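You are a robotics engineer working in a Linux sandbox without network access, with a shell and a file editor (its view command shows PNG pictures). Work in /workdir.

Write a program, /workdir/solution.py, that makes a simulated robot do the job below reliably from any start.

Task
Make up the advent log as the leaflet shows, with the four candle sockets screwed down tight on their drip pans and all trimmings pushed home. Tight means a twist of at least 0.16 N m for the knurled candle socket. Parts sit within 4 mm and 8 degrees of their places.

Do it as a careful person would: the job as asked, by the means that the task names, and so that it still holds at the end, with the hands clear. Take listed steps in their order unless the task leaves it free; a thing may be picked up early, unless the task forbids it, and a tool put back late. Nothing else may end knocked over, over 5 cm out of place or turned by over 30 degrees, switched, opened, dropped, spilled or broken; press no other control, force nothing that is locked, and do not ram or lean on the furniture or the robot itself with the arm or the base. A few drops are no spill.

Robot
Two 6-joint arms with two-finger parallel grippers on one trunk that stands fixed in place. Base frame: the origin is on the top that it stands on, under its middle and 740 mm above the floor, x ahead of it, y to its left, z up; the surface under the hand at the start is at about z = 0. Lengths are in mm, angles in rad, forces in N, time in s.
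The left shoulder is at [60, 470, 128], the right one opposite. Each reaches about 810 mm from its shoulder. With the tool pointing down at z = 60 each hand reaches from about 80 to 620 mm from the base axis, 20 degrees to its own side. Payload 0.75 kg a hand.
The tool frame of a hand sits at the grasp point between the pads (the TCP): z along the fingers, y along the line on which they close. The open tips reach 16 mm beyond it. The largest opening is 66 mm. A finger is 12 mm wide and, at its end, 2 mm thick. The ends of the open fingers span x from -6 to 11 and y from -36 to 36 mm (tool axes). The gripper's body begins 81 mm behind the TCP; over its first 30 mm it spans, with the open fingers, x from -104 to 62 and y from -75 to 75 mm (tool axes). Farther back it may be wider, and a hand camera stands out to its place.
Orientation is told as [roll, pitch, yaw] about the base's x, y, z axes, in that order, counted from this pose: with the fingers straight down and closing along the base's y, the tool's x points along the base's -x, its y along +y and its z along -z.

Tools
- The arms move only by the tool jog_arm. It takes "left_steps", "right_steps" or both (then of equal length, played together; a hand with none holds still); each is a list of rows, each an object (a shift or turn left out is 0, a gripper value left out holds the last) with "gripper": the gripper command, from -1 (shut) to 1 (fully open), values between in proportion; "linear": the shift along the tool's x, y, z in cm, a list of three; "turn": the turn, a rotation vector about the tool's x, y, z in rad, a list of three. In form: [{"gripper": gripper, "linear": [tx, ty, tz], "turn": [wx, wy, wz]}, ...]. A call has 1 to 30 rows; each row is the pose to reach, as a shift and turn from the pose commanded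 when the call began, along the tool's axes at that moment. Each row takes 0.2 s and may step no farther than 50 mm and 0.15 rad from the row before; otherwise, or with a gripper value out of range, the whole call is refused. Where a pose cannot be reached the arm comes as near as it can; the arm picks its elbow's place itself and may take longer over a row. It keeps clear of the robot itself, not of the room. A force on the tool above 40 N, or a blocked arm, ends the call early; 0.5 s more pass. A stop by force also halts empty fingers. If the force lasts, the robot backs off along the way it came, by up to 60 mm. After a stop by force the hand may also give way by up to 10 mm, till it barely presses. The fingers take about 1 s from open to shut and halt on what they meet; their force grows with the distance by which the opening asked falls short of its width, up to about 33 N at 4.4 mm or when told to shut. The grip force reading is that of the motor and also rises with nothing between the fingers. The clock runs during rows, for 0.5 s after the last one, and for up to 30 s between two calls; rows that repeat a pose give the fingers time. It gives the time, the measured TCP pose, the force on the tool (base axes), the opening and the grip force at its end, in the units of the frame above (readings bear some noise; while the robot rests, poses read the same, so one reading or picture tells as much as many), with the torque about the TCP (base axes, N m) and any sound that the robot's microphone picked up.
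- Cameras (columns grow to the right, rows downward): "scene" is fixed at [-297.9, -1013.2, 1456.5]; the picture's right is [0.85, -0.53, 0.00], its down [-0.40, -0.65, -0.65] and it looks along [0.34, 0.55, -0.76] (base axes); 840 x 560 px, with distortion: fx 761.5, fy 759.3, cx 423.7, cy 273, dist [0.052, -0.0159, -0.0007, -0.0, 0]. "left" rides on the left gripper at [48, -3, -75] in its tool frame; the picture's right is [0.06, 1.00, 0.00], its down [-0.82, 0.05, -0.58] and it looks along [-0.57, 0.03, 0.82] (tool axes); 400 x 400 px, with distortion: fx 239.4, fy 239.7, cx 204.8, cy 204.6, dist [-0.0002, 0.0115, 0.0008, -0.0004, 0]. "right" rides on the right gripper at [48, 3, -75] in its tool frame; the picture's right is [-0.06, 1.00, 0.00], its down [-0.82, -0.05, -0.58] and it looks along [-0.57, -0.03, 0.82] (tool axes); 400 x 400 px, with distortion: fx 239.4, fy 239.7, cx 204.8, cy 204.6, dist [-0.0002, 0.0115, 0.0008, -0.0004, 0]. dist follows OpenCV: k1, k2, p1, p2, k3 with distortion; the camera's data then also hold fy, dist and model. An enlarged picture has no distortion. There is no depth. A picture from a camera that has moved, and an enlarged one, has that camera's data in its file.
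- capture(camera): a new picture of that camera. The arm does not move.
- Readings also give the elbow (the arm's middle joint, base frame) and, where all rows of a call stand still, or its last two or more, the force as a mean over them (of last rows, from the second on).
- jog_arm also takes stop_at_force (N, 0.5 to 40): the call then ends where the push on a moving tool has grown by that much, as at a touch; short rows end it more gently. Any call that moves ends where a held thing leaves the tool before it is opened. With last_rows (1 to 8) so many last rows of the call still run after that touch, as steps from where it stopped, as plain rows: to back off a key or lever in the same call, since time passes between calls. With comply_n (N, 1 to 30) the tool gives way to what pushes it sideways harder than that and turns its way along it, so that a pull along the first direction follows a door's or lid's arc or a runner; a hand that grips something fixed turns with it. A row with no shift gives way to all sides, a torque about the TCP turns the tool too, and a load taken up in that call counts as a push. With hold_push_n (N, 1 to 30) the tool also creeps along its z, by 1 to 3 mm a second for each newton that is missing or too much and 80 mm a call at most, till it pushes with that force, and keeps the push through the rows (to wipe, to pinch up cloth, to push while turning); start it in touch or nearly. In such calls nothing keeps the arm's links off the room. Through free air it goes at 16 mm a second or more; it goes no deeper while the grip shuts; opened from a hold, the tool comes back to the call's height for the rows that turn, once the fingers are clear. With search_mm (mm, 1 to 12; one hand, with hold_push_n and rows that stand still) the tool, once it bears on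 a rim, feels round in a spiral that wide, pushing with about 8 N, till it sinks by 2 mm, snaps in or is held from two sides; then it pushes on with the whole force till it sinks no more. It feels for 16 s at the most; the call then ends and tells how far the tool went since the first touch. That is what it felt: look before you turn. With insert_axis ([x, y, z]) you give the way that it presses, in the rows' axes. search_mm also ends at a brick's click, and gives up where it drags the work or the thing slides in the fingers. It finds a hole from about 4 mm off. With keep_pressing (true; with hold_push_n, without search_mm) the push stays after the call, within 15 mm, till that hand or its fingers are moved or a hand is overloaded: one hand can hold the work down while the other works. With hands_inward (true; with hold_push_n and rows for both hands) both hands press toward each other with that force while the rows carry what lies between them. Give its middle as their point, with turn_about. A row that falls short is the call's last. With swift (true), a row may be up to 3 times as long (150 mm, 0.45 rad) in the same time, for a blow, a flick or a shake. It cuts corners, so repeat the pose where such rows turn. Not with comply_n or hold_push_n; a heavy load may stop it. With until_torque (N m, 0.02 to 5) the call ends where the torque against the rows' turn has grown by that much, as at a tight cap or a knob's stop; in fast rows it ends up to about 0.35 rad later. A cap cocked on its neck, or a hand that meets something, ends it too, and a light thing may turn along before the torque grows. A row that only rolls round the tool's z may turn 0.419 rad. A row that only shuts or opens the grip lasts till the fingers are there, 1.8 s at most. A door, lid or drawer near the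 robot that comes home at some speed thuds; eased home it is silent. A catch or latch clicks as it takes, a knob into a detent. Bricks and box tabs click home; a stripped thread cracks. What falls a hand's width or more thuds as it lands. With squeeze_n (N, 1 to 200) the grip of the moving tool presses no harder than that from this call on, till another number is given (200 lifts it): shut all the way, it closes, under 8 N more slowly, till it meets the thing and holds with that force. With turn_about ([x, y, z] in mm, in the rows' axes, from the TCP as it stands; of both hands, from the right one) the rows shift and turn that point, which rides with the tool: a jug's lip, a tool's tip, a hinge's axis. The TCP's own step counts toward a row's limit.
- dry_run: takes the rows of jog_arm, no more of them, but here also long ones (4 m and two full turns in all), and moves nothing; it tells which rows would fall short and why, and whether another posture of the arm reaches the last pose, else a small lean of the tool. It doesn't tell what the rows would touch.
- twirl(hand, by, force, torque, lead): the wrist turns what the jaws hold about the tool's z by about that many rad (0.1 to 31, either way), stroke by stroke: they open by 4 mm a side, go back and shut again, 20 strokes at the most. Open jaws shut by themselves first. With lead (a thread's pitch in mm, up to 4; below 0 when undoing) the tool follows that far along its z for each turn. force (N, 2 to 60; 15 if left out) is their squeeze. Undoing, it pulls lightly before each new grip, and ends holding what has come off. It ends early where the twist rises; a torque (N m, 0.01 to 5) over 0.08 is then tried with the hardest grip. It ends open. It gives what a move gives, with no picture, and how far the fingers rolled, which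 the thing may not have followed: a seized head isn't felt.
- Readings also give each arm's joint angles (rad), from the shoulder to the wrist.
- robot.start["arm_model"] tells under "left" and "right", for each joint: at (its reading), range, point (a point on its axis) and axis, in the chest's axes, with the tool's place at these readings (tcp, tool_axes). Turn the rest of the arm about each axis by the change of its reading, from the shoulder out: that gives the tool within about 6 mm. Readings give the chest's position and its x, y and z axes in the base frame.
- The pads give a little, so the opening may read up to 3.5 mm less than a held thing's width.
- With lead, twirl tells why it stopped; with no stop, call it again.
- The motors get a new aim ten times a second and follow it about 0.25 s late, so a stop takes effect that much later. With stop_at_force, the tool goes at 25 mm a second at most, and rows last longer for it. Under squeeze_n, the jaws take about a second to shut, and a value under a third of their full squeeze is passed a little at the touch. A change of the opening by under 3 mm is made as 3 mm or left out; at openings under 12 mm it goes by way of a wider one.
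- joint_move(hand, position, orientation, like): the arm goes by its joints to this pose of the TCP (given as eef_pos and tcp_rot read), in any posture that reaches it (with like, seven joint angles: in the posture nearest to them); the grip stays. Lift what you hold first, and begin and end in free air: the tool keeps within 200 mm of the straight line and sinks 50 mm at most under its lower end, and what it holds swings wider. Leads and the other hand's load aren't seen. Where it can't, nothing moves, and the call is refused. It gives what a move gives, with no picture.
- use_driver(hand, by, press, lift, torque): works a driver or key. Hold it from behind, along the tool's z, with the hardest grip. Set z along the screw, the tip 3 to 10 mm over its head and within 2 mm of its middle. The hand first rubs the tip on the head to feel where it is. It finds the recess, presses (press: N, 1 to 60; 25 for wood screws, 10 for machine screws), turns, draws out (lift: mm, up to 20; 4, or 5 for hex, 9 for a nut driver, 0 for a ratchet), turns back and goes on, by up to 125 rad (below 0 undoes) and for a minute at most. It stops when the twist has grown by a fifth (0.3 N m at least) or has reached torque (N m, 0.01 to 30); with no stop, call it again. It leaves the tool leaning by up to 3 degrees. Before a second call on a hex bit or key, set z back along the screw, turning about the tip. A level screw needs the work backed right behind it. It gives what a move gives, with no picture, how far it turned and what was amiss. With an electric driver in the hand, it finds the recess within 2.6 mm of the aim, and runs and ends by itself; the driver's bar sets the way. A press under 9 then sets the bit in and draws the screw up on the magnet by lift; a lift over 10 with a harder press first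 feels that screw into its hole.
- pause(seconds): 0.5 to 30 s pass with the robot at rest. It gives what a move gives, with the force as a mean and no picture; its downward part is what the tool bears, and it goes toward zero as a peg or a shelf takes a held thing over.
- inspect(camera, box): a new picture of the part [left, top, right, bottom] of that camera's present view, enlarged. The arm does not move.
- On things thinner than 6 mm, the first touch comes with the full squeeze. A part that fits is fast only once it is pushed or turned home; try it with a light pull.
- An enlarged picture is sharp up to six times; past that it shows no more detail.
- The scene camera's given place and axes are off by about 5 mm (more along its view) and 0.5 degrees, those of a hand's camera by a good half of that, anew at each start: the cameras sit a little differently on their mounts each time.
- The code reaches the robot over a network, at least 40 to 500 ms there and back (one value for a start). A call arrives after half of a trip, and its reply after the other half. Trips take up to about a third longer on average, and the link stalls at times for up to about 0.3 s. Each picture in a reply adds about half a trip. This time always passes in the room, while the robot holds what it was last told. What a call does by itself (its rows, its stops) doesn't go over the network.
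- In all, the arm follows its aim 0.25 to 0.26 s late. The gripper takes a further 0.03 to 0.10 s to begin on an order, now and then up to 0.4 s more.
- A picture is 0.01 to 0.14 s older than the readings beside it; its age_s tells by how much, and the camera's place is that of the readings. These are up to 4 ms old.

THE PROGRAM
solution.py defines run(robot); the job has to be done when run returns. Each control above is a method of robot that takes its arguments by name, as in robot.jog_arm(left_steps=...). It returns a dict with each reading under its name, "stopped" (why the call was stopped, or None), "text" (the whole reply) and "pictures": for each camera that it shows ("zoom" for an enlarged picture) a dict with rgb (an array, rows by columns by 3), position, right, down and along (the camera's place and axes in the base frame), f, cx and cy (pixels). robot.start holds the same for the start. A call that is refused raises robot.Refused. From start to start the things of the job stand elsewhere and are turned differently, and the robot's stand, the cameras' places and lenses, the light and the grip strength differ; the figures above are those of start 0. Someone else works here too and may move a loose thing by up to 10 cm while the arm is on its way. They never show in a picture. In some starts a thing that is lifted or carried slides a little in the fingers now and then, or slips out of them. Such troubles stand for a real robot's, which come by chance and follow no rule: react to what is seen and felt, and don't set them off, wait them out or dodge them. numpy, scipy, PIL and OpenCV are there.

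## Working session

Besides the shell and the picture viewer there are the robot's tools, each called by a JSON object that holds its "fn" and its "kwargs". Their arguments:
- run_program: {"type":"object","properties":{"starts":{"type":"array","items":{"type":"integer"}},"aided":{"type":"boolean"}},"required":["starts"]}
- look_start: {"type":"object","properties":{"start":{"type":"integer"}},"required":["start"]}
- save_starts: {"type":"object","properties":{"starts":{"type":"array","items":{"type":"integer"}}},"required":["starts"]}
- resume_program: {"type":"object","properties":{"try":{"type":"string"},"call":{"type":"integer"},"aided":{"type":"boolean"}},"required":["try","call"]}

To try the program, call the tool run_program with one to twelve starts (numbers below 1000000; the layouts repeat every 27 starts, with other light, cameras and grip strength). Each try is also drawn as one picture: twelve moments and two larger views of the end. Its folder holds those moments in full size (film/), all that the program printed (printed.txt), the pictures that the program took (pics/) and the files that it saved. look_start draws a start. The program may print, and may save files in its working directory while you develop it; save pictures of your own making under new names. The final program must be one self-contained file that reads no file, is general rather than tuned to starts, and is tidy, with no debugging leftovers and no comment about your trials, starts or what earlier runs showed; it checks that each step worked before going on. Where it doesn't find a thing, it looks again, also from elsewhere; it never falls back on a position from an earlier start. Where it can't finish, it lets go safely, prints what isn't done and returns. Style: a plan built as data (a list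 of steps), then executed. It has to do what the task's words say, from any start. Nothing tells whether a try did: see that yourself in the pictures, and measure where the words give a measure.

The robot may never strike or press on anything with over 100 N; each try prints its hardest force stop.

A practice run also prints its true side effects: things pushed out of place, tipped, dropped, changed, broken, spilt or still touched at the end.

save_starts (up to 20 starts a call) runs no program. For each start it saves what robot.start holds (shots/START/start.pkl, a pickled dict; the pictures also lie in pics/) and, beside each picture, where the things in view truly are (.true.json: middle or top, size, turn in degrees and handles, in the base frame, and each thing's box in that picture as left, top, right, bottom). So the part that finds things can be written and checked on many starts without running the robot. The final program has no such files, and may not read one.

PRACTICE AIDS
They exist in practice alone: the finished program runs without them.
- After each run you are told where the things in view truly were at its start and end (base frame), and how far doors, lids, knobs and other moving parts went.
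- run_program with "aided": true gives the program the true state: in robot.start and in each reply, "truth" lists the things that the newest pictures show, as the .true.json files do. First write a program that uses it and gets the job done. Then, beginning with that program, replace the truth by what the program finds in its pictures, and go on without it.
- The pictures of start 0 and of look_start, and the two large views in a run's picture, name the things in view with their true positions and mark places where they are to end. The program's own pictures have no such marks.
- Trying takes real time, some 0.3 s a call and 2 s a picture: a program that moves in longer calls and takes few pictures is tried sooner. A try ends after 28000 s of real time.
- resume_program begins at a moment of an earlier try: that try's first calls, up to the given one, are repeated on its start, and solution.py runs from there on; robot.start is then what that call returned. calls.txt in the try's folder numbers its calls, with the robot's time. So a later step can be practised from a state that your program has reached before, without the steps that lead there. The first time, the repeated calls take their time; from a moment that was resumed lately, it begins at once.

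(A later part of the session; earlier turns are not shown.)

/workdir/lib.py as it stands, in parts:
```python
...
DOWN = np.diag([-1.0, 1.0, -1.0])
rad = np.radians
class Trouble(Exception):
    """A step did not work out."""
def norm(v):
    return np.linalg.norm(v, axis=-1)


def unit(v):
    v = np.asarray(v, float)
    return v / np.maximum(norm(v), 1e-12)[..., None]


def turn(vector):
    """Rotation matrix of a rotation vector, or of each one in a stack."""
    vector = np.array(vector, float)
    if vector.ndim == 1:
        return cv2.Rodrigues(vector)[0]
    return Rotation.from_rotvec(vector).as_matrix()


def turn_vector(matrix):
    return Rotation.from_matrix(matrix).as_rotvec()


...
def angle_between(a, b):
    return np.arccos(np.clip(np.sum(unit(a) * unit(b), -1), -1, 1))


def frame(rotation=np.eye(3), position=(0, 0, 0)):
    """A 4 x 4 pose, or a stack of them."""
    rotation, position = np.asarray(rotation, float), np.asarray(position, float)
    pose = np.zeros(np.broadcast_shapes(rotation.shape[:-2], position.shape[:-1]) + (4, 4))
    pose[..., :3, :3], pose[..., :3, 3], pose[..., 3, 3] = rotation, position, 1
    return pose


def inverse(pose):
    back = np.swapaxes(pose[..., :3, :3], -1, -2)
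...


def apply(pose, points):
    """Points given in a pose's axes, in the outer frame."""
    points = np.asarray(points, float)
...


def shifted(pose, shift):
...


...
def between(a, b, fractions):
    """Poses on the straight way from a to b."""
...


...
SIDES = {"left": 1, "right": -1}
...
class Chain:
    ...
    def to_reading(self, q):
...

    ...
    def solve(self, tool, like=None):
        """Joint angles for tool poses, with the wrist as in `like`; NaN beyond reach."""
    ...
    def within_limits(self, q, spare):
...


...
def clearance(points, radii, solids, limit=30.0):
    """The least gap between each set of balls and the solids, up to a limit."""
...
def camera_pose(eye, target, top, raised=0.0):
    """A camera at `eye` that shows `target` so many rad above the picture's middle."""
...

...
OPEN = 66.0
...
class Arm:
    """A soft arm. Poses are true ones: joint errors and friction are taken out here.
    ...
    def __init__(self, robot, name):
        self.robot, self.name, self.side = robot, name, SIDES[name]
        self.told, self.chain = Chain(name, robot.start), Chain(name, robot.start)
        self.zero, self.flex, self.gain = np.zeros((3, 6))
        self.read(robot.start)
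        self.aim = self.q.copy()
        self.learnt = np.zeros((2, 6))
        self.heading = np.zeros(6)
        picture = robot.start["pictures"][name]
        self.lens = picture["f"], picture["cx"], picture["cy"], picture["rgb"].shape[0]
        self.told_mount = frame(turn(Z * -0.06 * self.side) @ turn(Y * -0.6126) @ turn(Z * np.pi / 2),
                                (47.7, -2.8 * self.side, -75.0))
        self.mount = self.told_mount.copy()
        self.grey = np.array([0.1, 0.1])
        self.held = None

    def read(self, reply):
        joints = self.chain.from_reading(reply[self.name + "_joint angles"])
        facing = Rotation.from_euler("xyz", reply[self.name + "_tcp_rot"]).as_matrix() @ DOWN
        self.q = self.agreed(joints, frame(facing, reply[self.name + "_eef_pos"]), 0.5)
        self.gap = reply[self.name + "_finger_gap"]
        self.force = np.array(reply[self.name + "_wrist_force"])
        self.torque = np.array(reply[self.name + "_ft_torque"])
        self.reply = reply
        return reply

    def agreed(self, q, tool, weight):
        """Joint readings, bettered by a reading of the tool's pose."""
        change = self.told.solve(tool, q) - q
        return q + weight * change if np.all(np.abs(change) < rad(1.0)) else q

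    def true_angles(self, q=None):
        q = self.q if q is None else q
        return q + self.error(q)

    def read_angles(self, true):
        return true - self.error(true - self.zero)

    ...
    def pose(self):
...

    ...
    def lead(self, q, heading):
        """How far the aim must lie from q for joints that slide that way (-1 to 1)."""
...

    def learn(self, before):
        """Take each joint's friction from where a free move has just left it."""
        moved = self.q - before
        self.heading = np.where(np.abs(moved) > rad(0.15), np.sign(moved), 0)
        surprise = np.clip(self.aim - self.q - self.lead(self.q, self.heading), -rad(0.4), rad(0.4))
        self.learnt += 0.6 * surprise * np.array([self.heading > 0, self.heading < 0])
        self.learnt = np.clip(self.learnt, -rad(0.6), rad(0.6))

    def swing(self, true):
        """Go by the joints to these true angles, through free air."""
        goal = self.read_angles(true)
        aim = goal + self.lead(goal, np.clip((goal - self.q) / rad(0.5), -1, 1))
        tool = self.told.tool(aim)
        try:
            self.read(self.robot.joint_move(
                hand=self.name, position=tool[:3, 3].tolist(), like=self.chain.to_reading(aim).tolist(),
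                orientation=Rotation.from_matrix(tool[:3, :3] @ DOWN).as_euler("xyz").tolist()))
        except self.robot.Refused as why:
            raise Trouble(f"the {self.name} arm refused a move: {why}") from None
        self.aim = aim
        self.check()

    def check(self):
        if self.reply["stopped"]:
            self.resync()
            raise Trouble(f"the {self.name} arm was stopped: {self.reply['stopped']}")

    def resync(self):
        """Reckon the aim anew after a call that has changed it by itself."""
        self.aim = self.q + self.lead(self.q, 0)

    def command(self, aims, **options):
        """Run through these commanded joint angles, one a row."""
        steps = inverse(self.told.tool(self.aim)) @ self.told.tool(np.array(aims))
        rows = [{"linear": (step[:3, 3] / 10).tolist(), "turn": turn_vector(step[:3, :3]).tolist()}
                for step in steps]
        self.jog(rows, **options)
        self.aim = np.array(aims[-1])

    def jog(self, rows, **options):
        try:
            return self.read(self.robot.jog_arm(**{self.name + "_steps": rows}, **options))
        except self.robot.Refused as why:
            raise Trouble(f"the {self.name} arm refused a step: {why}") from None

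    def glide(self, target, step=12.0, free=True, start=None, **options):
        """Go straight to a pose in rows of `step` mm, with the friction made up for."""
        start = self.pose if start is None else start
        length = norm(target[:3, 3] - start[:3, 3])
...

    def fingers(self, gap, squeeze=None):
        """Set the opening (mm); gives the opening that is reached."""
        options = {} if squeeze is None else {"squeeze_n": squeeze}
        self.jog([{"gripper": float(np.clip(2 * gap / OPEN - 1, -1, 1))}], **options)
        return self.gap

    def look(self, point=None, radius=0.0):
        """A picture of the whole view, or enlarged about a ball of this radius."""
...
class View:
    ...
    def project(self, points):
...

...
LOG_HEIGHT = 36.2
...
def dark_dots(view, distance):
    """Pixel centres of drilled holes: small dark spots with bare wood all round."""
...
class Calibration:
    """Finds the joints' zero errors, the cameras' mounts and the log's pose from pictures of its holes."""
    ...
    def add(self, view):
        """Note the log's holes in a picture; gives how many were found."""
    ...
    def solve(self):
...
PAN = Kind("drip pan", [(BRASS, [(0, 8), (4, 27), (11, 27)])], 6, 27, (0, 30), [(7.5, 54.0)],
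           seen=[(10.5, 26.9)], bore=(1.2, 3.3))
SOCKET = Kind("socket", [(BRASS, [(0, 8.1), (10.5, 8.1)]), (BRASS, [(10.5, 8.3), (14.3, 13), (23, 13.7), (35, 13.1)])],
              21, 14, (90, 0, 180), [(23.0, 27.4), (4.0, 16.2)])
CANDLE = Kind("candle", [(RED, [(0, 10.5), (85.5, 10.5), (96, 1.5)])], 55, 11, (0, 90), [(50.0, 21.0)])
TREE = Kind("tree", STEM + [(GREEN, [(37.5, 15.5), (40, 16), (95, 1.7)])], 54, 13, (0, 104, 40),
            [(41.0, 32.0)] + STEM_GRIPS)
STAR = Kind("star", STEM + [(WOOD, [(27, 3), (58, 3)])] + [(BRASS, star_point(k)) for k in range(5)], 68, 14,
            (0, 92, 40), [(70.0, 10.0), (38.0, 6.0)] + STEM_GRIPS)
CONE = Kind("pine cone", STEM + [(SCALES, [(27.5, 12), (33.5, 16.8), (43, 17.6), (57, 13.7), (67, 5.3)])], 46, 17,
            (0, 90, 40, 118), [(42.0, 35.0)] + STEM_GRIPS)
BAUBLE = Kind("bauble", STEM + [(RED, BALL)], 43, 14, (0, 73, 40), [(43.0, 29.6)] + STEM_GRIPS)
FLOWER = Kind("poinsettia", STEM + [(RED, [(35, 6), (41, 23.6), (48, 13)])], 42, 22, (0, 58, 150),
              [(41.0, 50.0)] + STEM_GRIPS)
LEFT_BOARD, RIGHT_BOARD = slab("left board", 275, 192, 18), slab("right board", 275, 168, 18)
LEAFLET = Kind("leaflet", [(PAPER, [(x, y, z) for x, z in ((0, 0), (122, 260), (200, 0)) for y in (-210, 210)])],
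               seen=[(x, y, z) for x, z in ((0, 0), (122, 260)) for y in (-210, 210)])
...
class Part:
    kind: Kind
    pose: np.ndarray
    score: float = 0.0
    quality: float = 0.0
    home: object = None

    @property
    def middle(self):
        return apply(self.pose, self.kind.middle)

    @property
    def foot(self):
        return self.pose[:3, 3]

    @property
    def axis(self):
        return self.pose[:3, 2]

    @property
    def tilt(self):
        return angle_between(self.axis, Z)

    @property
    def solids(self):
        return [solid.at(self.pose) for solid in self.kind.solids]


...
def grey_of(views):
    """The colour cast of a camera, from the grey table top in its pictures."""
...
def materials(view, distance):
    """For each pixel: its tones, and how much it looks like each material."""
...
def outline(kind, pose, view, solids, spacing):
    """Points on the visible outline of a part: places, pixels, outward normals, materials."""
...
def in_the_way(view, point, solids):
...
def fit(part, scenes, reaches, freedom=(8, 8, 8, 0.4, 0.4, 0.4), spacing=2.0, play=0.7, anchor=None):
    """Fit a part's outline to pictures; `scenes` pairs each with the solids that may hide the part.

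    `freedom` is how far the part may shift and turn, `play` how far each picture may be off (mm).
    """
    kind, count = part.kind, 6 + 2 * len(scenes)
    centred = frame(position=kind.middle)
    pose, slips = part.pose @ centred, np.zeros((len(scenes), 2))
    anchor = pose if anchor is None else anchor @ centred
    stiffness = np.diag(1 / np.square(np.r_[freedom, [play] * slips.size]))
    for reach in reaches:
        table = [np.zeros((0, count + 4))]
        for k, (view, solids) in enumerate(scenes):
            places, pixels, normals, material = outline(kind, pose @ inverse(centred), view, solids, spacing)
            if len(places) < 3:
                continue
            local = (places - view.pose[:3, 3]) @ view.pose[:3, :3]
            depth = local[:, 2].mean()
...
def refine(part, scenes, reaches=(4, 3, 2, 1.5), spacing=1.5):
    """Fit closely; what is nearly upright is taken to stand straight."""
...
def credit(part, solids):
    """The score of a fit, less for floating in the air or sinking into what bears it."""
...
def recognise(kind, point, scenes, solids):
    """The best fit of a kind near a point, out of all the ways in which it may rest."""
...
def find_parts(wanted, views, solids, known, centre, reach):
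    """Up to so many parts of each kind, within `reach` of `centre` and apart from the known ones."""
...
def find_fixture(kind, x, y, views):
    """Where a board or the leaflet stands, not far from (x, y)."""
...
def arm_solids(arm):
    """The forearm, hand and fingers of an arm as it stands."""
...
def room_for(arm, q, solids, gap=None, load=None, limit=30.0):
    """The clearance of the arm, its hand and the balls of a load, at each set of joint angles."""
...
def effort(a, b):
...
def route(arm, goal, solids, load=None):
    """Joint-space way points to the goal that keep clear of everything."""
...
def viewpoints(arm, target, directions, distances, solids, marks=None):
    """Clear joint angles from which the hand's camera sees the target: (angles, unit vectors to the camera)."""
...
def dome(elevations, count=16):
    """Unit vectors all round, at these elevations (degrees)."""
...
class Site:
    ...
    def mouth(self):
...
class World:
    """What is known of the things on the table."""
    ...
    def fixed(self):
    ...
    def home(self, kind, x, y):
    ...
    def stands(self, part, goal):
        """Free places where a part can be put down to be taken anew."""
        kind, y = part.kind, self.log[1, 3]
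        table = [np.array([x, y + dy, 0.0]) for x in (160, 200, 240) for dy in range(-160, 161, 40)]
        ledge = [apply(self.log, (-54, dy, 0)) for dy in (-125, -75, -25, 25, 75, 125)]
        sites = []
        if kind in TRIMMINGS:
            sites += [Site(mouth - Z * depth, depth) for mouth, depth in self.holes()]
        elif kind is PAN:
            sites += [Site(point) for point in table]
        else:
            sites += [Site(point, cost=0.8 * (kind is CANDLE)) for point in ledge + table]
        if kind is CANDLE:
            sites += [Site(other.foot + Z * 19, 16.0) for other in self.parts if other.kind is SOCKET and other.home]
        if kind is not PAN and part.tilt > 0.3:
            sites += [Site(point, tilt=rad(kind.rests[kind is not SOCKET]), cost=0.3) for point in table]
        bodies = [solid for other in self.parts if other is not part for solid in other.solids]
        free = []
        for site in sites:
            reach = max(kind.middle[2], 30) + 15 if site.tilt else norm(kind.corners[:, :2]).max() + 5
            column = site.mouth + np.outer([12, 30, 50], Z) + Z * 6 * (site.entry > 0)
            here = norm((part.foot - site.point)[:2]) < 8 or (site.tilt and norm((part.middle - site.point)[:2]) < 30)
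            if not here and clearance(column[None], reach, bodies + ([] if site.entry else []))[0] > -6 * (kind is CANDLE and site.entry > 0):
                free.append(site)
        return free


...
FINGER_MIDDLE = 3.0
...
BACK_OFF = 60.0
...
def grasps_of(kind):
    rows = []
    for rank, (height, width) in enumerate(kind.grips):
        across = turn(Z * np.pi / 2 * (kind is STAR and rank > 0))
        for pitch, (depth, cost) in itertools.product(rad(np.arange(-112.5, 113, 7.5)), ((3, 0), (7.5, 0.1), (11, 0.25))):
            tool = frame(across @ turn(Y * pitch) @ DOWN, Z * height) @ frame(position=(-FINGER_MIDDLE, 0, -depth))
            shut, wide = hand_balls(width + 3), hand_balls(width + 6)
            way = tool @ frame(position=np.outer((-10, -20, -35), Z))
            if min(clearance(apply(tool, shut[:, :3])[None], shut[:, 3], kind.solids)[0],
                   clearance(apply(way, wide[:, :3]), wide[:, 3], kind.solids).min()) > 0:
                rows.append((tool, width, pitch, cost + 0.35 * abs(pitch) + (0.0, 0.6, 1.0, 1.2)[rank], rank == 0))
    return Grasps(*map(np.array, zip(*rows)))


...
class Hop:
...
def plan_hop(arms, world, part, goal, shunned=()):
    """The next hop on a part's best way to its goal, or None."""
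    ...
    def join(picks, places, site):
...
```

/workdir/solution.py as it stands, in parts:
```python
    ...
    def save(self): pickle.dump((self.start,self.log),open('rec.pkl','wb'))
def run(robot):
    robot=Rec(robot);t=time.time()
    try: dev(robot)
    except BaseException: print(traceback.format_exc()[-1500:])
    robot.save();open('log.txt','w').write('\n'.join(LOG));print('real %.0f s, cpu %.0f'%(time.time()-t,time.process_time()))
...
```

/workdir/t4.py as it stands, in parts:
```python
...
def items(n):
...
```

View /workdir/v/a.png

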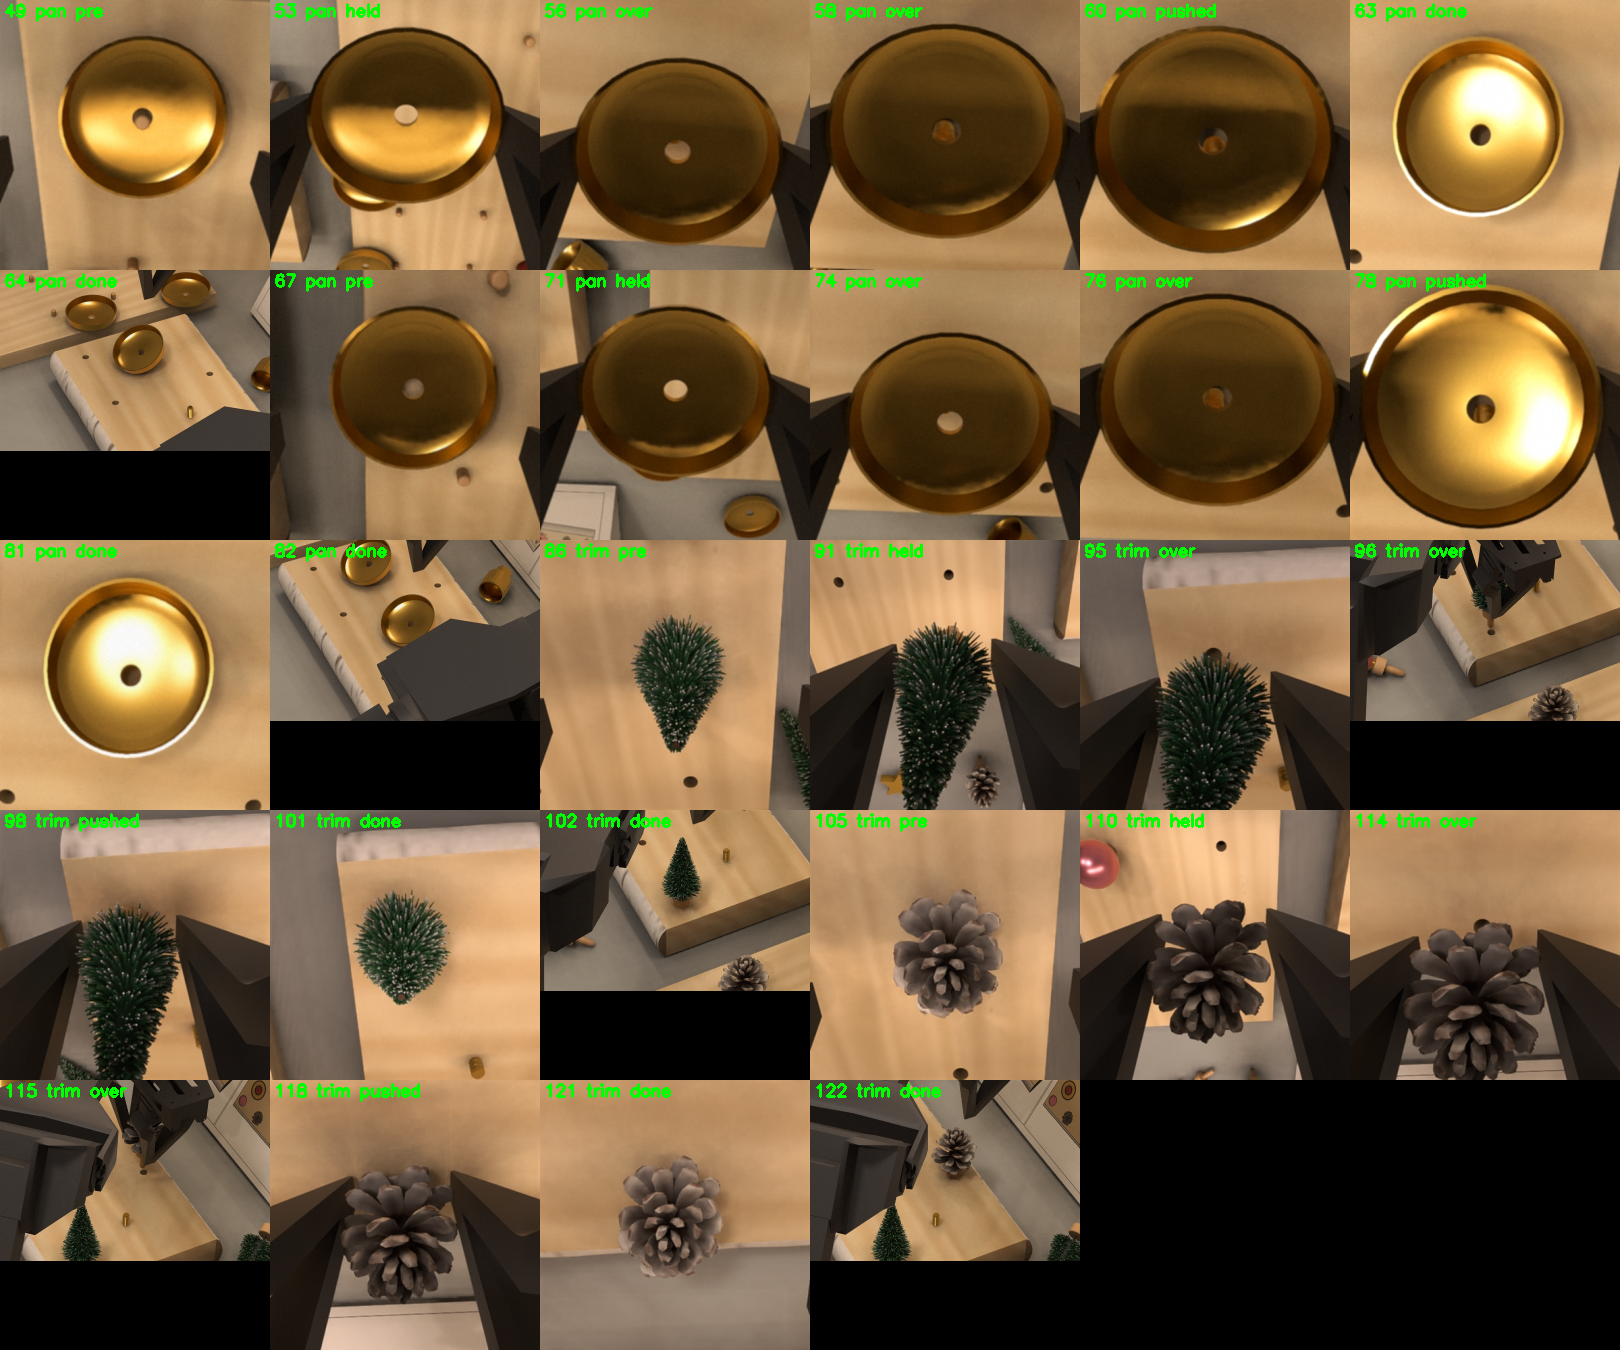

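```bash
cd /workdir; python3 - <<'E'
import re
p='src/c_arm.py';s=open(p).read()
s=s.replace('''        self.zero, self.flex, self.gain = np.zeros((3, 6))
        self.read(robot.start)
''','''        self.zero, self.flex, self.gain = np.zeros((3, 6))
        self.partner = self.held = self.grip = None
        self.read(robot.start)
''').replace('''        self.grey = np.array([0.1, 0.1])
        self.held = None
''','''        self.grey = np.array([0.1, 0.1])
''').replace('''        self.torque = np.array(reply[self.name + "_ft_torque"])
        self.reply = reply
        return reply
''','''        self.torque = np.array(reply[self.name + "_ft_torque"])
        self.reply = reply
        if self.held:
            self.held.pose = self.pose @ self.grip

    def call(self, control, **arguments):
        try:
            reply = getattr(self.robot, control)(**arguments)
        except self.robot.Refused as why:
            raise Trouble(f"the {self.name} arm refused {control}: {why}") from None
        self.read(reply)
        if self.partner:
            self.partner.read(reply)
''')
a=s.index('    def swing(self');b=s.index('    def fingers(self')
s=s[:a]+'''    def swing(self, true):
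        """Go by the joints to these true angles, through free air."""
        goal = self.read_angles(true)
        aim = goal + self.lead(goal, np.clip((goal - self.q) / rad(0.5), -1, 1))
        tool = self.told.tool(aim)
        self.call("joint_move", hand=self.name, position=tool[:3, 3].tolist(), like=self.chain.to_reading(aim).tolist(),
                  orientation=Rotation.from_matrix(tool[:3, :3] @ DOWN).as_euler("xyz").tolist())
        self.aim = aim
        self.check()

    def check(self):
        if self.reply["stopped"]:
            self.resync()
            raise Trouble(f"the {self.name} arm was {self.reply['stopped']}")

    def resync(self):
        """Reckon the aim anew after a call that has changed it by itself."""
        self.aim = self.q + self.lead(self.q, 0)

    def command(self, aims, **options):
        """Run through these commanded joint angles, one a row, or more rows where the step is long."""
        while aims:
            tools = [self.told.tool(self.aim)]
            while aims and len(tools) <= 30:
                step = inverse(tools[-1]) @ self.told.tool(aims[0])
                share = 1 / max(1.0, norm(step[:3, 3]) / 35, norm(turn_vector(step[:3, :3])) / 0.12)
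                self.aim = aims.pop(0) if share == 1 else self.aim + share * (aims[0] - self.aim)
                tools.append(self.told.tool(self.aim))
            self.jog([{"linear": (step[:3, 3] / 10).tolist(), "turn": turn_vector(step[:3, :3]).tolist()}
                      for step in inverse(tools[0]) @ np.array(tools[1:])], **options)
            self.check()

    def jog(self, rows, **options):
        self.call("jog_arm", **{self.name + "_steps": rows}, **options)

    def glide(self, *targets, step=12.0, free=True, **options):
        """Go straight from pose to pose in rows of `step` mm, with the friction made up for."""
        poses = [self.pose]
        for target in targets:
            length = norm(target[:3, 3] - poses[-1][:3, 3])
            swivel = norm(turn_vector(target[:3, :3] @ poses[-1][:3, :3].T))
            count = max(1, math.ceil(length / step), math.ceil(swivel / 0.07))
            poses += list(between(poses[-1], target, np.arange(1, count + 1) / count))
        path = self.read_angles(self.chain.solve(np.array(poses), self.true_angles()))
        if not self.chain.within_limits(path[1:], 0.0).all() or np.abs(np.diff(path, axis=0)).max() > 0.5:
            raise Trouble(f"the {self.name} arm cannot reach there")
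        aims, aim, at, heading = [], self.aim, path[0], np.zeros(6)
        for goal in path[1:]:
            moving = np.abs(goal - at) > rad(0.06)
            heading = np.where(moving, np.sign(goal - at), heading)
            aim = np.where(moving, goal + self.lead(goal, heading), aim)
            at = np.where(moving, goal, at)
            aims.append(aim)
        self.command(aims + aims[-1:], **options)
        if free:
            self.learn(heading)

    def relax(self):
        """Aim where the joints are in balance, so that they neither creep nor press."""
        self.command([self.q + self.lead(self.q, 0)])

    def push(self, force, rows):
        """Press straight down with this force."""
        self.jog([{}] * rows, hold_push_n=force, insert_axis=(-self.pose[2, :3]).tolist())
        self.resync()

'''+s[b:]
a=s.index('    def learn(self');b=s.index('    def swing(self')
s=s[:a]+'''    def learn(self, heading):
        """Take each joint's friction from where a free move has just left it."""
        surprise = np.clip(self.aim - self.q - self.lead(self.q, heading), -rad(0.3), rad(0.3))
        self.learnt += 0.3 * surprise * np.array([heading > 0, heading < 0])
        self.learnt = np.clip(self.learnt, -rad(0.6), rad(0.6))

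'''+s[b:]
s=s.replace("        self.heading = np.zeros(6)\n","")
s=s.replace('''        self.jog([{"gripper": float(np.clip(2 * gap / OPEN - 1, -1, 1))}], **options)
        return self.gap''','''        self.jog([{"gripper": float(np.clip(2 * gap / OPEN - 1, -1, 1))}], **options)
        return self.gap''')
open(p,'w').write(s)

p='src/h_grasp.py';s=open(p).read()
s=s.replace("frame(position=(-FINGER_MIDDLE, 0, -depth))","frame(position=(-middle, 0, -depth))")
s=s.replace("            tool = frame(across @ turn(Y * pitch)","            middle = 0.0 if kind is SOCKET and abs(pitch) < 0.01 else FINGER_MIDDLE\n            tool = frame(across @ turn(Y * pitch)")
open(p,'w').write(s)

p='src/g_world.py';s=open(p).read()
s=s.replace('''clearance(column[None], reach, bodies + ([] if site.entry else []))[0] > -6 * (kind is CANDLE and site.entry > 0):''','''clearance(column[None], reach, bodies)[0] > -6 * (kind is CANDLE and site.entry > 0):''')
open(p,'w').write(s)

p='src/e2_fit.py';s=open(p).read()
s=s.replace("np.r_[freedom, [play] * slips.size]","np.r_[freedom, np.repeat(play * np.ones(len(scenes)), 2)]")
open(p,'w').write(s)
E
cat > src/i_eyes.py <<'E'


# ------------------------------------------------------- looking and moving

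STOCK = {PAN: 4, SOCKET: 4, CANDLE: 4, TREE: 2, STAR: 1, CONE: 2, BAUBLE: 2, FLOWER: 1}
LEAST_QUALITY = {PAN: 0.25, SOCKET: 0.25, CANDLE: 0.22, TREE: 0.17, STAR: 0.25, CONE: 0.13, BAUBLE: 0.25, FLOWER: 0.17}

# For the left arm, with y counted from the log's middle: eye, point on the log, the picture's top, its rise.
CALIBRATION_VIEWS = (
    ((375, 90, 390), (375, 0), (0, -1), 0.0), ((330, 170, 330), (375, 60), (0.5, -1), 0.0),
    ((300, 100, 340), (375, 40), (1, 0), 0.35), ((260, 40, 300), (375, 30), (-1, 0), 0.35),
    ((400, 230, 300), (375, 40), (0, 1), 0.0), ((370, 150, 260), (375, 100), (-1, -0.6), 0.3),
    ((200, 130, 220), (375, 80), (-1, 0.4), 0.3), ((420, 300, 240), (375, 100), (-0.3, 1), 0.1),
    ((230, 120, 190), (375, 100), (1, 0), 0.3))
SURVEY_POINTS = ((170, 50), (140, 250), (220, 430), (450, 460), (630, 420), (660, 230), (570, 270), (460, 290),
                 (470, 70), (310, 190), (300, 370))


def register(view, holes, near):
    """Shift a picture's camera so that it agrees with the holes that it shows; gives how many it shows."""
    distance = norm(near - view.pose[:3, 3])
    dots = dark_dots(view, distance)
    if not len(dots):
        return 0
    depths = apply(inverse(view.pose), holes)[:, 2]
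    misses = (dots - view.project(holes)[:, None]) * depths[:, None, None] / view.f
    hole, dot = np.nonzero(norm(misses) < 10)
    if not len(hole):
        return 0
    misses, weights = misses[hole, dot], 1 / (40.0 ** 2 + norm(holes[hole] - near) ** 2)
    agreeing = norm(misses[:, None] - misses) < 2.5
    good = agreeing[np.argmax(agreeing @ weights)]
    miss = np.average(misses[good], 0, weights[good])
    say('   reg', view.arm.name, miss, misses.round(1).tolist()) #dev
    view.pose = shifted(view.pose, -view.pose[:3, :2] @ miss)
    return good.sum()


class Looker:
    """Moves the arms through free air, and keeps the world up to date with what their cameras see."""

    def __init__(self, robot):
        self.robot = robot #dev
        self.arms = left, right = [Arm(robot, name) for name in SIDES]
        left.partner, right.partner = right, left
        self.calibration = Calibration(self.arms)
        self.world = World(self.calibration.log)
        self.survey_views = []

    def obstacles(self, arm, *without):
        return self.world.solids(arm.held, *without) + arm_solids(arm.partner)

    def move(self, arm, q):
        for point in route(arm, q, self.obstacles(arm), load_of(arm)):
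            if effort(point, arm.true_angles()) > 0.05:
                arm.swing(point)

    def park(self, arm):
        self.move(arm, arm.chain.solve(frame(DOWN, (250, 470 * arm.side, 300))))

    def come_to(self, arm, tool, like):
        """Go to a pose among the things by way of a roomy one above it."""
        q = arm.chain.solve(shifted(tool, np.outer((15, 30, 50, 70, 100), Z)), like)
        q = q[arm.chain.within_limits(q, 0.04)]
        if not len(q):
            raise Trouble(f"the {arm.name} arm cannot reach there")
        self.move(arm, q[np.argmax(room_for(arm, q, self.obstacles(arm), load=load_of(arm), limit=24.0))])
        arm.glide(tool)

    def nearest_arm(self, point):
        return min(self.arms, key=lambda arm: norm(arm.chain.shoulder - point))

    def clear_views(self, arm, target, elevations, distance, marks=None, without=()):
        """The best clear posture for each place from which the camera sees the target: angles, lines, costs."""
        q, eyes = viewpoints(arm, target, dome(elevations), distance * np.array([0.85, 1.0, 1.25, 1.55]),
                             self.obstacles(arm, *without), marks)
        cost = 1.5 * np.abs(np.log(norm(eyes - target) / distance)) + 0.12 * effort(q, arm.true_angles())
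        order = np.argsort(cost)[:900]
        order = order[room_for(arm, q[order], self.obstacles(arm), limit=23.0) >= 22]
        if not len(order):
            raise Trouble(f"the {arm.name} arm finds no place to look from")
        lines = unit(eyes[order] - target)
        first = np.unique(lines.round(2) + 0.0, axis=0, return_index=True)[1]
        return q[order[first]], lines[first], cost[order[first]]

    def look_down(self, arm, target, wish=Z):
        q, lines, cost = self.clear_views(arm, target, (88, 75, 62, 50, 38), 320)
        self.move(arm, q[np.argmin(cost + 3 * angle_between(lines, wish))])
        return arm.look()

    def look_twice(self, arm, target, elevations, radius, marks=None, without=(), distance=190):
        """Two enlarged pictures of a place from well apart; the first elevation is the best."""
        q, lines, cost = self.clear_views(arm, target, elevations, distance, marks, without)
        cost = cost + 1.2 * np.abs(np.arcsin(lines[:, 2]) - rad(elevations[0]))
        apart = norm(np.cross(lines[:, None], lines))
        pairs = 1.02 * cost[:, None] + cost + 1 / (apart + 0.02) + 0.1 * effort(q[:, None], q)
        for i in np.unravel_index(np.argmin(pairs), pairs.shape):
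            self.move(arm, q[i])
            view = arm.look(target, radius)
            view.partner = arm.partner.pose
            yield view

    def calibrate(self):
        """Learn each arm's errors, and where the log lies, from pictures of the log's holes."""
        for arm in self.arms:
            self.park(arm)
        for arm in self.arms:
            self.robot.tag = 'cal' #dev
            mirror, views, used = np.array([1, arm.side, 1]), [], 0
            for eye, point, top, rise in CALIBRATION_VIEWS:
                middle = Y * self.calibration.log[1, 3]
                camera = camera_pose(eye * mirror + middle, (*point, LOG_HEIGHT) * mirror + middle, (*top, 0) * mirror, rise)
                q = arm.chain.solve(shifted(camera, np.outer((0, 25, 50), Y * arm.side)) @ inverse(arm.mount))
                q = q[arm.chain.within_limits(q, 0.03)]
                if len(q):
                    self.move(arm, q[0])
                    views.append(arm.look())
                    used += self.calibration.add(views[-1]) > 0
                    self.world.log = self.calibration.log
            self.park(arm)
            say(arm.name, 'cal', used, np.degrees(arm.zero), arm.mount[:3, 3] - arm.told_mount[:3, 3]) #dev
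            if used < 5:
                raise Trouble(f"the {arm.name} camera did not find the log")
            arm.grey = grey_of(views)
            self.survey_views += views

    def scan(self, lean=0.0):
        """Pictures of the whole table, from above or leaning so much toward the robot."""
        views = []
        for arm in self.arms:
            for x, y in SURVEY_POINTS:
                try:
                    views.append(self.look_down(arm, np.array([x, arm.side * y + self.world.log[1, 3], 10]), Z - lean * X))
                except Trouble:
                    continue
            self.park(arm)
        return views

    def survey(self):
        """Find the boards, the leaflet and all the parts."""
        self.robot.tag = 'survey' #dev
        views = self.scan()
        for view in views:
            self.calibration.add(view)
        views += self.survey_views
        for view in views:
            view.place()
            materials(view, view.pose[2, 3])
        for arm in self.arms:
            arm.grey = grey_of([view for view in views if view.arm is arm])
        world, y = self.world, self.calibration.log[1, 3]
        world.log = self.calibration.log
        world.fixtures = {kind: find_fixture(kind, x, y + side, views)
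                          for kind, x, side in ((LEFT_BOARD, 364, 345), (RIGHT_BOARD, 364, -323), (LEAFLET, 528, 0))}
        say('log', world.log[:3, 3], np.degrees(world.log[1, 0]), [(f.foot, round(f.quality, 2)) for f in world.fixtures.values()]) #dev
        self.take_stock(views, (400, y), (350, 540))

    def take_stock(self, views, centre, reach):
        """Add to the world whichever missing parts these pictures show."""
        world = self.world
        wanted = {kind: count - sum(part.kind is kind for part in world.parts) for kind, count in STOCK.items()}
        for part in find_parts(wanted, views, world.fixed(), world.parts, centre, reach):
            world.parts.append(part)
            world.settle(part)
            say(' found', brief(part)) #dev

    def search(self, kind, near=None):
        """Look for a missing part: about where it was last seen, then all over the table."""
        self.robot.tag = 'search' #dev
        before = sum(part.kind is kind for part in self.world.parts)
        if near is not None:
            arm = self.nearest_arm(near)
            self.park(arm.partner)
            views = [self.look_down(arm, near * (1, 1, 0) + 70 * side, Z + 0.35 * side) for side in dome([0], 4)]
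            self.take_stock(views, near[:2], (180, 180))
        for lean in (0.0, 0.6):
            if sum(part.kind is kind for part in self.world.parts) == before:
                for arm in self.arms:
                    self.park(arm)
                self.take_stock(self.scan(lean), (400, self.world.log[1, 3]), (350, 540))

    def sight(self, part, arm=None):
        """Look closely at a part and note how it lies; gives the pictures, or None if it is not there."""
        self.robot.tag = 'sight ' + part.kind.name #dev
        if arm is None:
            arm = self.nearest_arm(part.middle)
            self.park(arm.partner)
        views = list(self.look_twice(arm, part.middle, (48, 35, 62, 75, 88), 75, without=[part]))
        solids = self.world.solids(part)
        scenes = [(view, in_the_way(view, part.middle, solids + arm_solids(arm.partner))) for view in views]
        seen = max(refine(part, scenes, (8, 6, 4, 3, 2, 1.5)), recognise(part.kind, part.middle, scenes, solids),
                   key=lambda part: credit(part, solids))
        say(' sight', brief(part), '->', brief(seen)); self.robot.note(views, seen) #dev
        if seen.quality < LEAST_QUALITY[part.kind]:
            return None
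        part.pose, part.quality = seen.pose, seen.quality
        self.world.settle(part)
        return scenes
E
cat > src/j_work.py <<'E'


# ------------------------------------------------------------------ working

SQUEEZE = {PAN: 15, SOCKET: 25, CANDLE: 25}
HOVER = 9.0
PUSH = 28
TWIST = 0.24
SPIRAL = [np.zeros(3)] * 3 + [radius * way for radius, count in ((1.2, 6), (2.4, 10)) for way in dome([0], count)]


class Worker(Looker):
    """Picks the parts and puts them in their places."""

    def fit_part(self, kind, x, y):
        """Bring a part of this kind to its place on the log, in as many hops as it takes."""
        part, shunned = None, []
        for _ in range(10):
            goal = self.world.home(kind, x, y)
            try:
                if part not in self.world.parts:
                    part, shunned = self.choose(kind, goal), []
                scenes = self.sight(part)
                if scenes is None:
                    self.world.parts.remove(part)
                    self.search(kind, part.middle)
                    continue
                hop = plan_hop(self.arms, self.world, part, goal, shunned)
                if hop is None:
                    raise Trouble(f"no way to take the {kind.name}")
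                say(' hop', hop.arm.name, 'pitch %.0f w %.0f cost %.1f' % (np.degrees(grasps_of(kind).pitches[hop.grasp]), grasps_of(kind).widths[hop.grasp], hop.cost), hop.site.point, hop.site.tilt, 'final' * hop.site.final) #dev
                shunned.append((hop.arm, hop.grasp))
                self.pick(part, hop, scenes)
                self.place(hop.arm, hop.site, hop.place)
                shunned = []
                if hop.site.final and self.is_home(part, goal, hop.arm.partner):
                    part.home = goal
                    return
            except Trouble as why:
                say(' TROUBLE', why) #dev
                self.recover()
        raise Trouble("it would not go in place")

    def choose(self, kind, goal):
        def loose():
            return [part for part in self.world.parts if part.kind is kind and not part.home]

        if not loose():
            self.search(kind)
        if not loose():
            raise Trouble(f"no {kind.name} to be seen")
        return min(loose(), key=lambda part: norm(part.middle - goal.point))

    def pick(self, part, hop, scenes):
        arm, kind, grasps = hop.arm, part.kind, grasps_of(part.kind)
        self.robot.tag = 'pick ' + kind.name #dev
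        planned = Part(kind, shifted(hop.pick.pose, Z * part.bias))
        tool, back = planned.pose @ grasps.tools[hop.grasp], frame(position=-Z * BACK_OFF)
        self.park(arm.partner)
        arm.fingers(hop.pick.opening)
        self.come_to(arm, tool @ back, hop.pick.q)
        view = arm.look(planned.middle, 60)
        scene = view, in_the_way(view, planned.middle, self.world.solids(part))
        seen = fit(planned, [scene], (7, 5, 3, 2, 1.5), (5, 5, 1.5, 1e-3, 1e-3, 0.05), 1.5, 0.2)
        shift = seen.middle - planned.middle
        say('  pre', shift, 'q %.2f' % seen.quality, 'bias %.1f' % part.bias); self.robot.note([view], seen) #dev
        if seen.quality < 0.6 * LEAST_QUALITY[kind]:
            raise Trouble(f"the {kind.name} is not where it was")
        tool = seen.pose @ grasps.tools[hop.grasp]
        arm.glide(tool @ frame(position=-Z * 22))
        arm.glide(tool, step=4.0, free=False, stop_at_force=18)
        miss = arm.pose[:3, 3] - tool[:3, 3]
        arm.relax()
        width, gap = grasps.widths[hop.grasp], arm.fingers(0, SQUEEZE.get(kind, 25))
        say('  grip miss', miss, 'gap', gap, 'of', width, 'F', arm.force) #dev
        if not max(width - 6, 1.5) < gap < width + 4:
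            raise Trouble(f"the fingers missed the {kind.name}")
        arm.held, arm.grip = part, inverse(arm.pose) @ seen.pose
        arm.grip[1, 3] = inverse(grasps.tools[hop.grasp])[1, 3]
        start = arm.pose
        arm.glide(shifted(start, Z * 26), step=4.0, free=False)
        say('  lifted', arm.pose[:3, 3] - start[:3, 3], 'gap', arm.gap, 'F', arm.force) #dev
        arm.glide(shifted(start, Z * 65), free=False)
        arm.width = gap
        self.feel(arm)

    def feel(self, arm):
        """Make sure by the opening that the part is still in the fingers."""
        if arm.gap < max(1.2, 0.5 * arm.width):
            name, arm.held = arm.held.kind.name, None
            raise Trouble(f"the {name} has slipped out of the fingers")

    def observe(self, arm, site):
        """Have the other hand look how the held part stands to the site, and note it in the grip."""
        part, watcher = arm.held, arm.partner
        self.robot.tag = 'observe ' + part.kind.name #dev
        marks = [part.foot + part.axis * 6] + [site.mouth + Z * 2] * (part.kind is not PAN)
        elevations = (42, 33, 52, 25) if part.kind is PAN else (27, 20, 35, 44, 52)
        views = list(self.look_twice(watcher, site.mouth + Z * 20, elevations, 85, marks, [part], 210))
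        holes = np.array([mouth for mouth, _ in self.world.holes()])
        scenes = []
        for view in views:
            register(view, holes, site.mouth)
            view.pose = arm.pose @ inverse(view.partner) @ view.pose
            scenes.append((view, in_the_way(view, part.middle, self.world.solids(part) + arm_solids(arm))))
        seen = fit(part, scenes, (8, 6, 4, 3, 2, 1.5, 1.2), (8, 8, 8, 0.2, 0.2, 0.2), 1.0, 0.3)
        say('  observe', brief(seen), 'foot change', seen.foot - part.foot, 'axis change %.1f' % np.degrees(angle_between(seen.axis, part.axis))); self.robot.note(views, seen) #dev
        self.feel(arm)
        change = norm(seen.foot - part.foot) + 40 * angle_between(seen.axis, part.axis)
        arm.grip, part.pose = inverse(arm.pose) @ seen.pose, seen.pose
        return change

    def place(self, arm, site, stance):
        part, kind = arm.held, arm.held.kind

        def tool(height, aside=0.0):
            """The tool's pose with the part's foot so high over the mouth."""
            return shifted(stance.pose, Z * (site.entry + height) + aside) @ inverse(arm.grip)

        def rise():
            return part.foot - stance.pose[:3, 3] - Z * site.entry

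        self.come_to(arm, tool(HOVER + 5), stance.q)
        self.feel(arm)
        if not site.tilt:
            for _ in range(3):
                arm.relax()
                if self.observe(arm, site) < 8:
                    break
                arm.glide(tool(HOVER + 10), tool(HOVER))
        self.robot.tag = 'place ' + kind.name #dev
        depth = min(site.entry, 6.0) or 4.0
        for aside in SPIRAL:
            for _ in range(4):
                arm.glide(tool(HOVER + 4, aside), tool(2.5, aside), step=3.0)
                say('  over', rise() - aside) #dev
                if norm((rise() - aside)[:2]) < 0.7 or not site.entry:
                    break
            arm.glide(tool(-depth, aside), step=1.5, free=False)
            say('  probe', aside, rise(), 'F', arm.force, 'gap', arm.gap) #dev
            self.feel(arm)
            if rise()[2] < -depth / 2 or not site.entry or kind is SOCKET:
                break
            self.robot.tag = 'blocked ' + kind.name; arm.partner.look(site.mouth, 45) #dev
        else:
            arm.glide(tool(HOVER + 20), free=False)
            raise Trouble(f"the {kind.name} finds no way in")
        if site.final and kind is SOCKET:
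            self.screw(arm, site, rise)
        elif site.final and kind is not PAN:
            arm.push(PUSH, 22)
            say('  pushed', rise(), 'F', arm.force, arm.reply['stopped'], arm.reply['text'][-150:] if 'click' in arm.reply['text'] else '') #dev
        elif site.entry:
            arm.glide(tool(-site.entry - 1.5, aside), step=2.0, free=False)
            say('  down', rise(), 'F', arm.force) #dev
        self.robot.tag = 'seated ' + kind.name; arm.partner.look(site.mouth, 60) #dev
        self.let_go(arm, stance.opening)
        part.pose = stance.pose

    def screw(self, arm, site, rise):
        for _ in range(6):
            arm.partner.look(site.mouth, 45) #dev
            arm.call("twirl", hand=arm.name, by=20, force=15, torque=TWIST, lead=1.0)
            arm.resync()
            say('  twirl', rise(), arm.gap, arm.reply['time_s'], extra(arm.reply)) #dev
            if 'no stop' not in arm.reply['text'] and arm.reply['stopped']:
                return

    def let_go(self, arm, opening):
        arm.relax()
        arm.held = None
        arm.fingers(opening)
        arm.glide(arm.pose @ frame(position=-Z * BACK_OFF), step=7.0, free=False)

    def is_home(self, part, goal, arm):
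        """Look whether a part sits straight and all the way down in its place."""
        self.park(arm.partner)
        if self.sight(part, arm) is None:
            return False
        miss = part.foot + Z * part.bias - goal.point
        say(' home?', miss, 'tilt %.1f' % np.degrees(part.tilt)) #dev
        return norm(miss[:2]) < 5 and miss[2] < 6 and part.tilt < 0.12

    def recover(self):
        for arm in self.arms:
            if arm.gap < OPEN - 3:
                arm.held = None
                arm.fingers(min(OPEN, arm.gap + 14))
                arm.glide(arm.pose @ frame(position=-Z * 50), free=False)
E
cat >> src/f_motion.py <<'E'


def load_of(arm):
    """The corners of what an arm holds, as balls in its tool's axes."""
    return None if arm.held is None else np.pad(apply(arm.grip, arm.held.kind.corners), ((0, 0), (0, 1)))
E
cat >> src/g_world.py <<'E'

    def settle(self, part):
        """Set a lying part right on what bears it, and note how much higher it was seen."""
        part.bias = 0.0
        if part.tilt > 0.3 or part.kind in (PAN, SOCKET):
            corners = apply(part.pose, part.kind.corners)
            heights = np.arange(-8, 8.1, 0.5)
            gaps = clearance(corners + heights[:, None, None] * Z, 0.0, self.fixed())
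            if gaps.min() < 0 < gaps.max():
                part.bias = -heights[np.argmax(gaps > 0)]
                part.pose = shifted(part.pose, -Z * part.bias)
E
sed -i 's/^    home: object = None/    bias: float = 0.0\n    home: object = None/' src/e1_parts.py
cat > devtools.py <<'E'
import pickle, time, traceback
np.set_printoptions(precision=1,suppress=True,linewidth=170)
class Rec:
    def __init__(self,robot):
        self.r=robot;self.start=robot.start;self.Refused=robot.Refused;self.log=[];self.tag=None;self.n=0;self.truth=robot.start.get('truth');self.t=0;self.notes=[];REC.append(self)
    def __getattr__(self,name):
        def f(**k):
            self.n+=1
            try: r=getattr(self.r,name)(**k)
            except self.Refused as e: self.log.append((name,k,str(e),self.tag,self.n));say('REFUSED',name,e);raise
            self.log.append((name,k,r,self.tag,self.n));self.truth=r.get('truth',self.truth);self.t=r.get('time_s',self.t);return r
        return f
    def note(self,views,*parts):
        for v in views:
            im=np.ascontiguousarray(v.rgb[...,::-1]).copy()
            for p in parts:
                for u in outline(p.kind,p.pose,v,[],2.5)[1]: cv2.circle(im,np.round(u*8).astype(int),6,(0,255,0),-1,cv2.LINE_AA,3)
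            self.notes.append((self.n,self.tag,cv2.imencode('.jpg',im,[1,90])[1]))
    def save(self): pickle.dump((self.start,self.log),open('rec.pkl','wb'));pickle.dump(self.notes,open('notes.pkl','wb'))
def run(robot):
    robot=Rec(robot);t=time.time()
    try: dev(robot)
    except BaseException: print(traceback.format_exc()[-1200:])
    robot.save();open('log.txt','w').write('\n'.join(LOG));print('real %.0f s, cpu %.0f'%(time.time()-t,time.process_time()))
LOG=[];REC=[]
def say(*a): LOG.append(('%d %ds '%(REC[0].n,REC[0].t) if REC else '')+' '.join(str(x) for x in a))
def brief(p): return '%s %s t%.0f q%.2f'%(p.kind.name,p.middle,np.degrees(p.tilt),p.quality)
def extra(r): return str(r['stopped'])+' | '+' '.join(l for l in r['text'].split('\n') if not l.startswith(('left_','right_','chest','time_s','truth','left joints','right joints')))[:400]
E
cat > build.py <<'E'
import glob,sys
parts=sorted(glob.glob('/workdir/src/*.py'))
lib=''.join(open(p).read() for p in parts)
tools=open('/workdir/devtools.py').read()
open('/workdir/lib.py','w').write(lib+'\n\n'+tools.replace('def run(','def dev_run('))
if len(sys.argv)>1:
    open('/workdir/solution.py','w').write(lib.replace('def run(','def real_run(')+'\n\n'+tools+'\n\n'+open(sys.argv[1]).read())
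else:
    import re
    lib=re.sub(r'; self\.robot\.note\(.*?\) #dev',' #dev',lib)
    open('/workdir/solution.py','w').write(''.join(l for l in lib.splitlines(True) if not l.rstrip().endswith('#dev')))
E
cat > y1.py <<'E'
def dev(robot):
    w=Worker(robot);w.calibrate();w.survey()
    k=int(abs(robot.start['left_eef_pos'][0])*10)%3
    for job in [(PAN,0,-50),(SOCKET,0,-50),(CANDLE,0,-50),(CONE,-50,100)] if w.world.log[1,3]<999 else []:
        say('JOB',job[0].name,*job[1:])
        try: w.fit_part(*job)
        except Trouble as e: say('FAILED',e)
E
sed -i 's/for _ in range(10):/for _ in range(TRIES):/; s/^HOVER = 9.0/HOVER = 9.0\nTRIES = 4/' src/j_work.py
python3 build.py y1.py; python3 -c "import solution"
```

```text
(no output)
```

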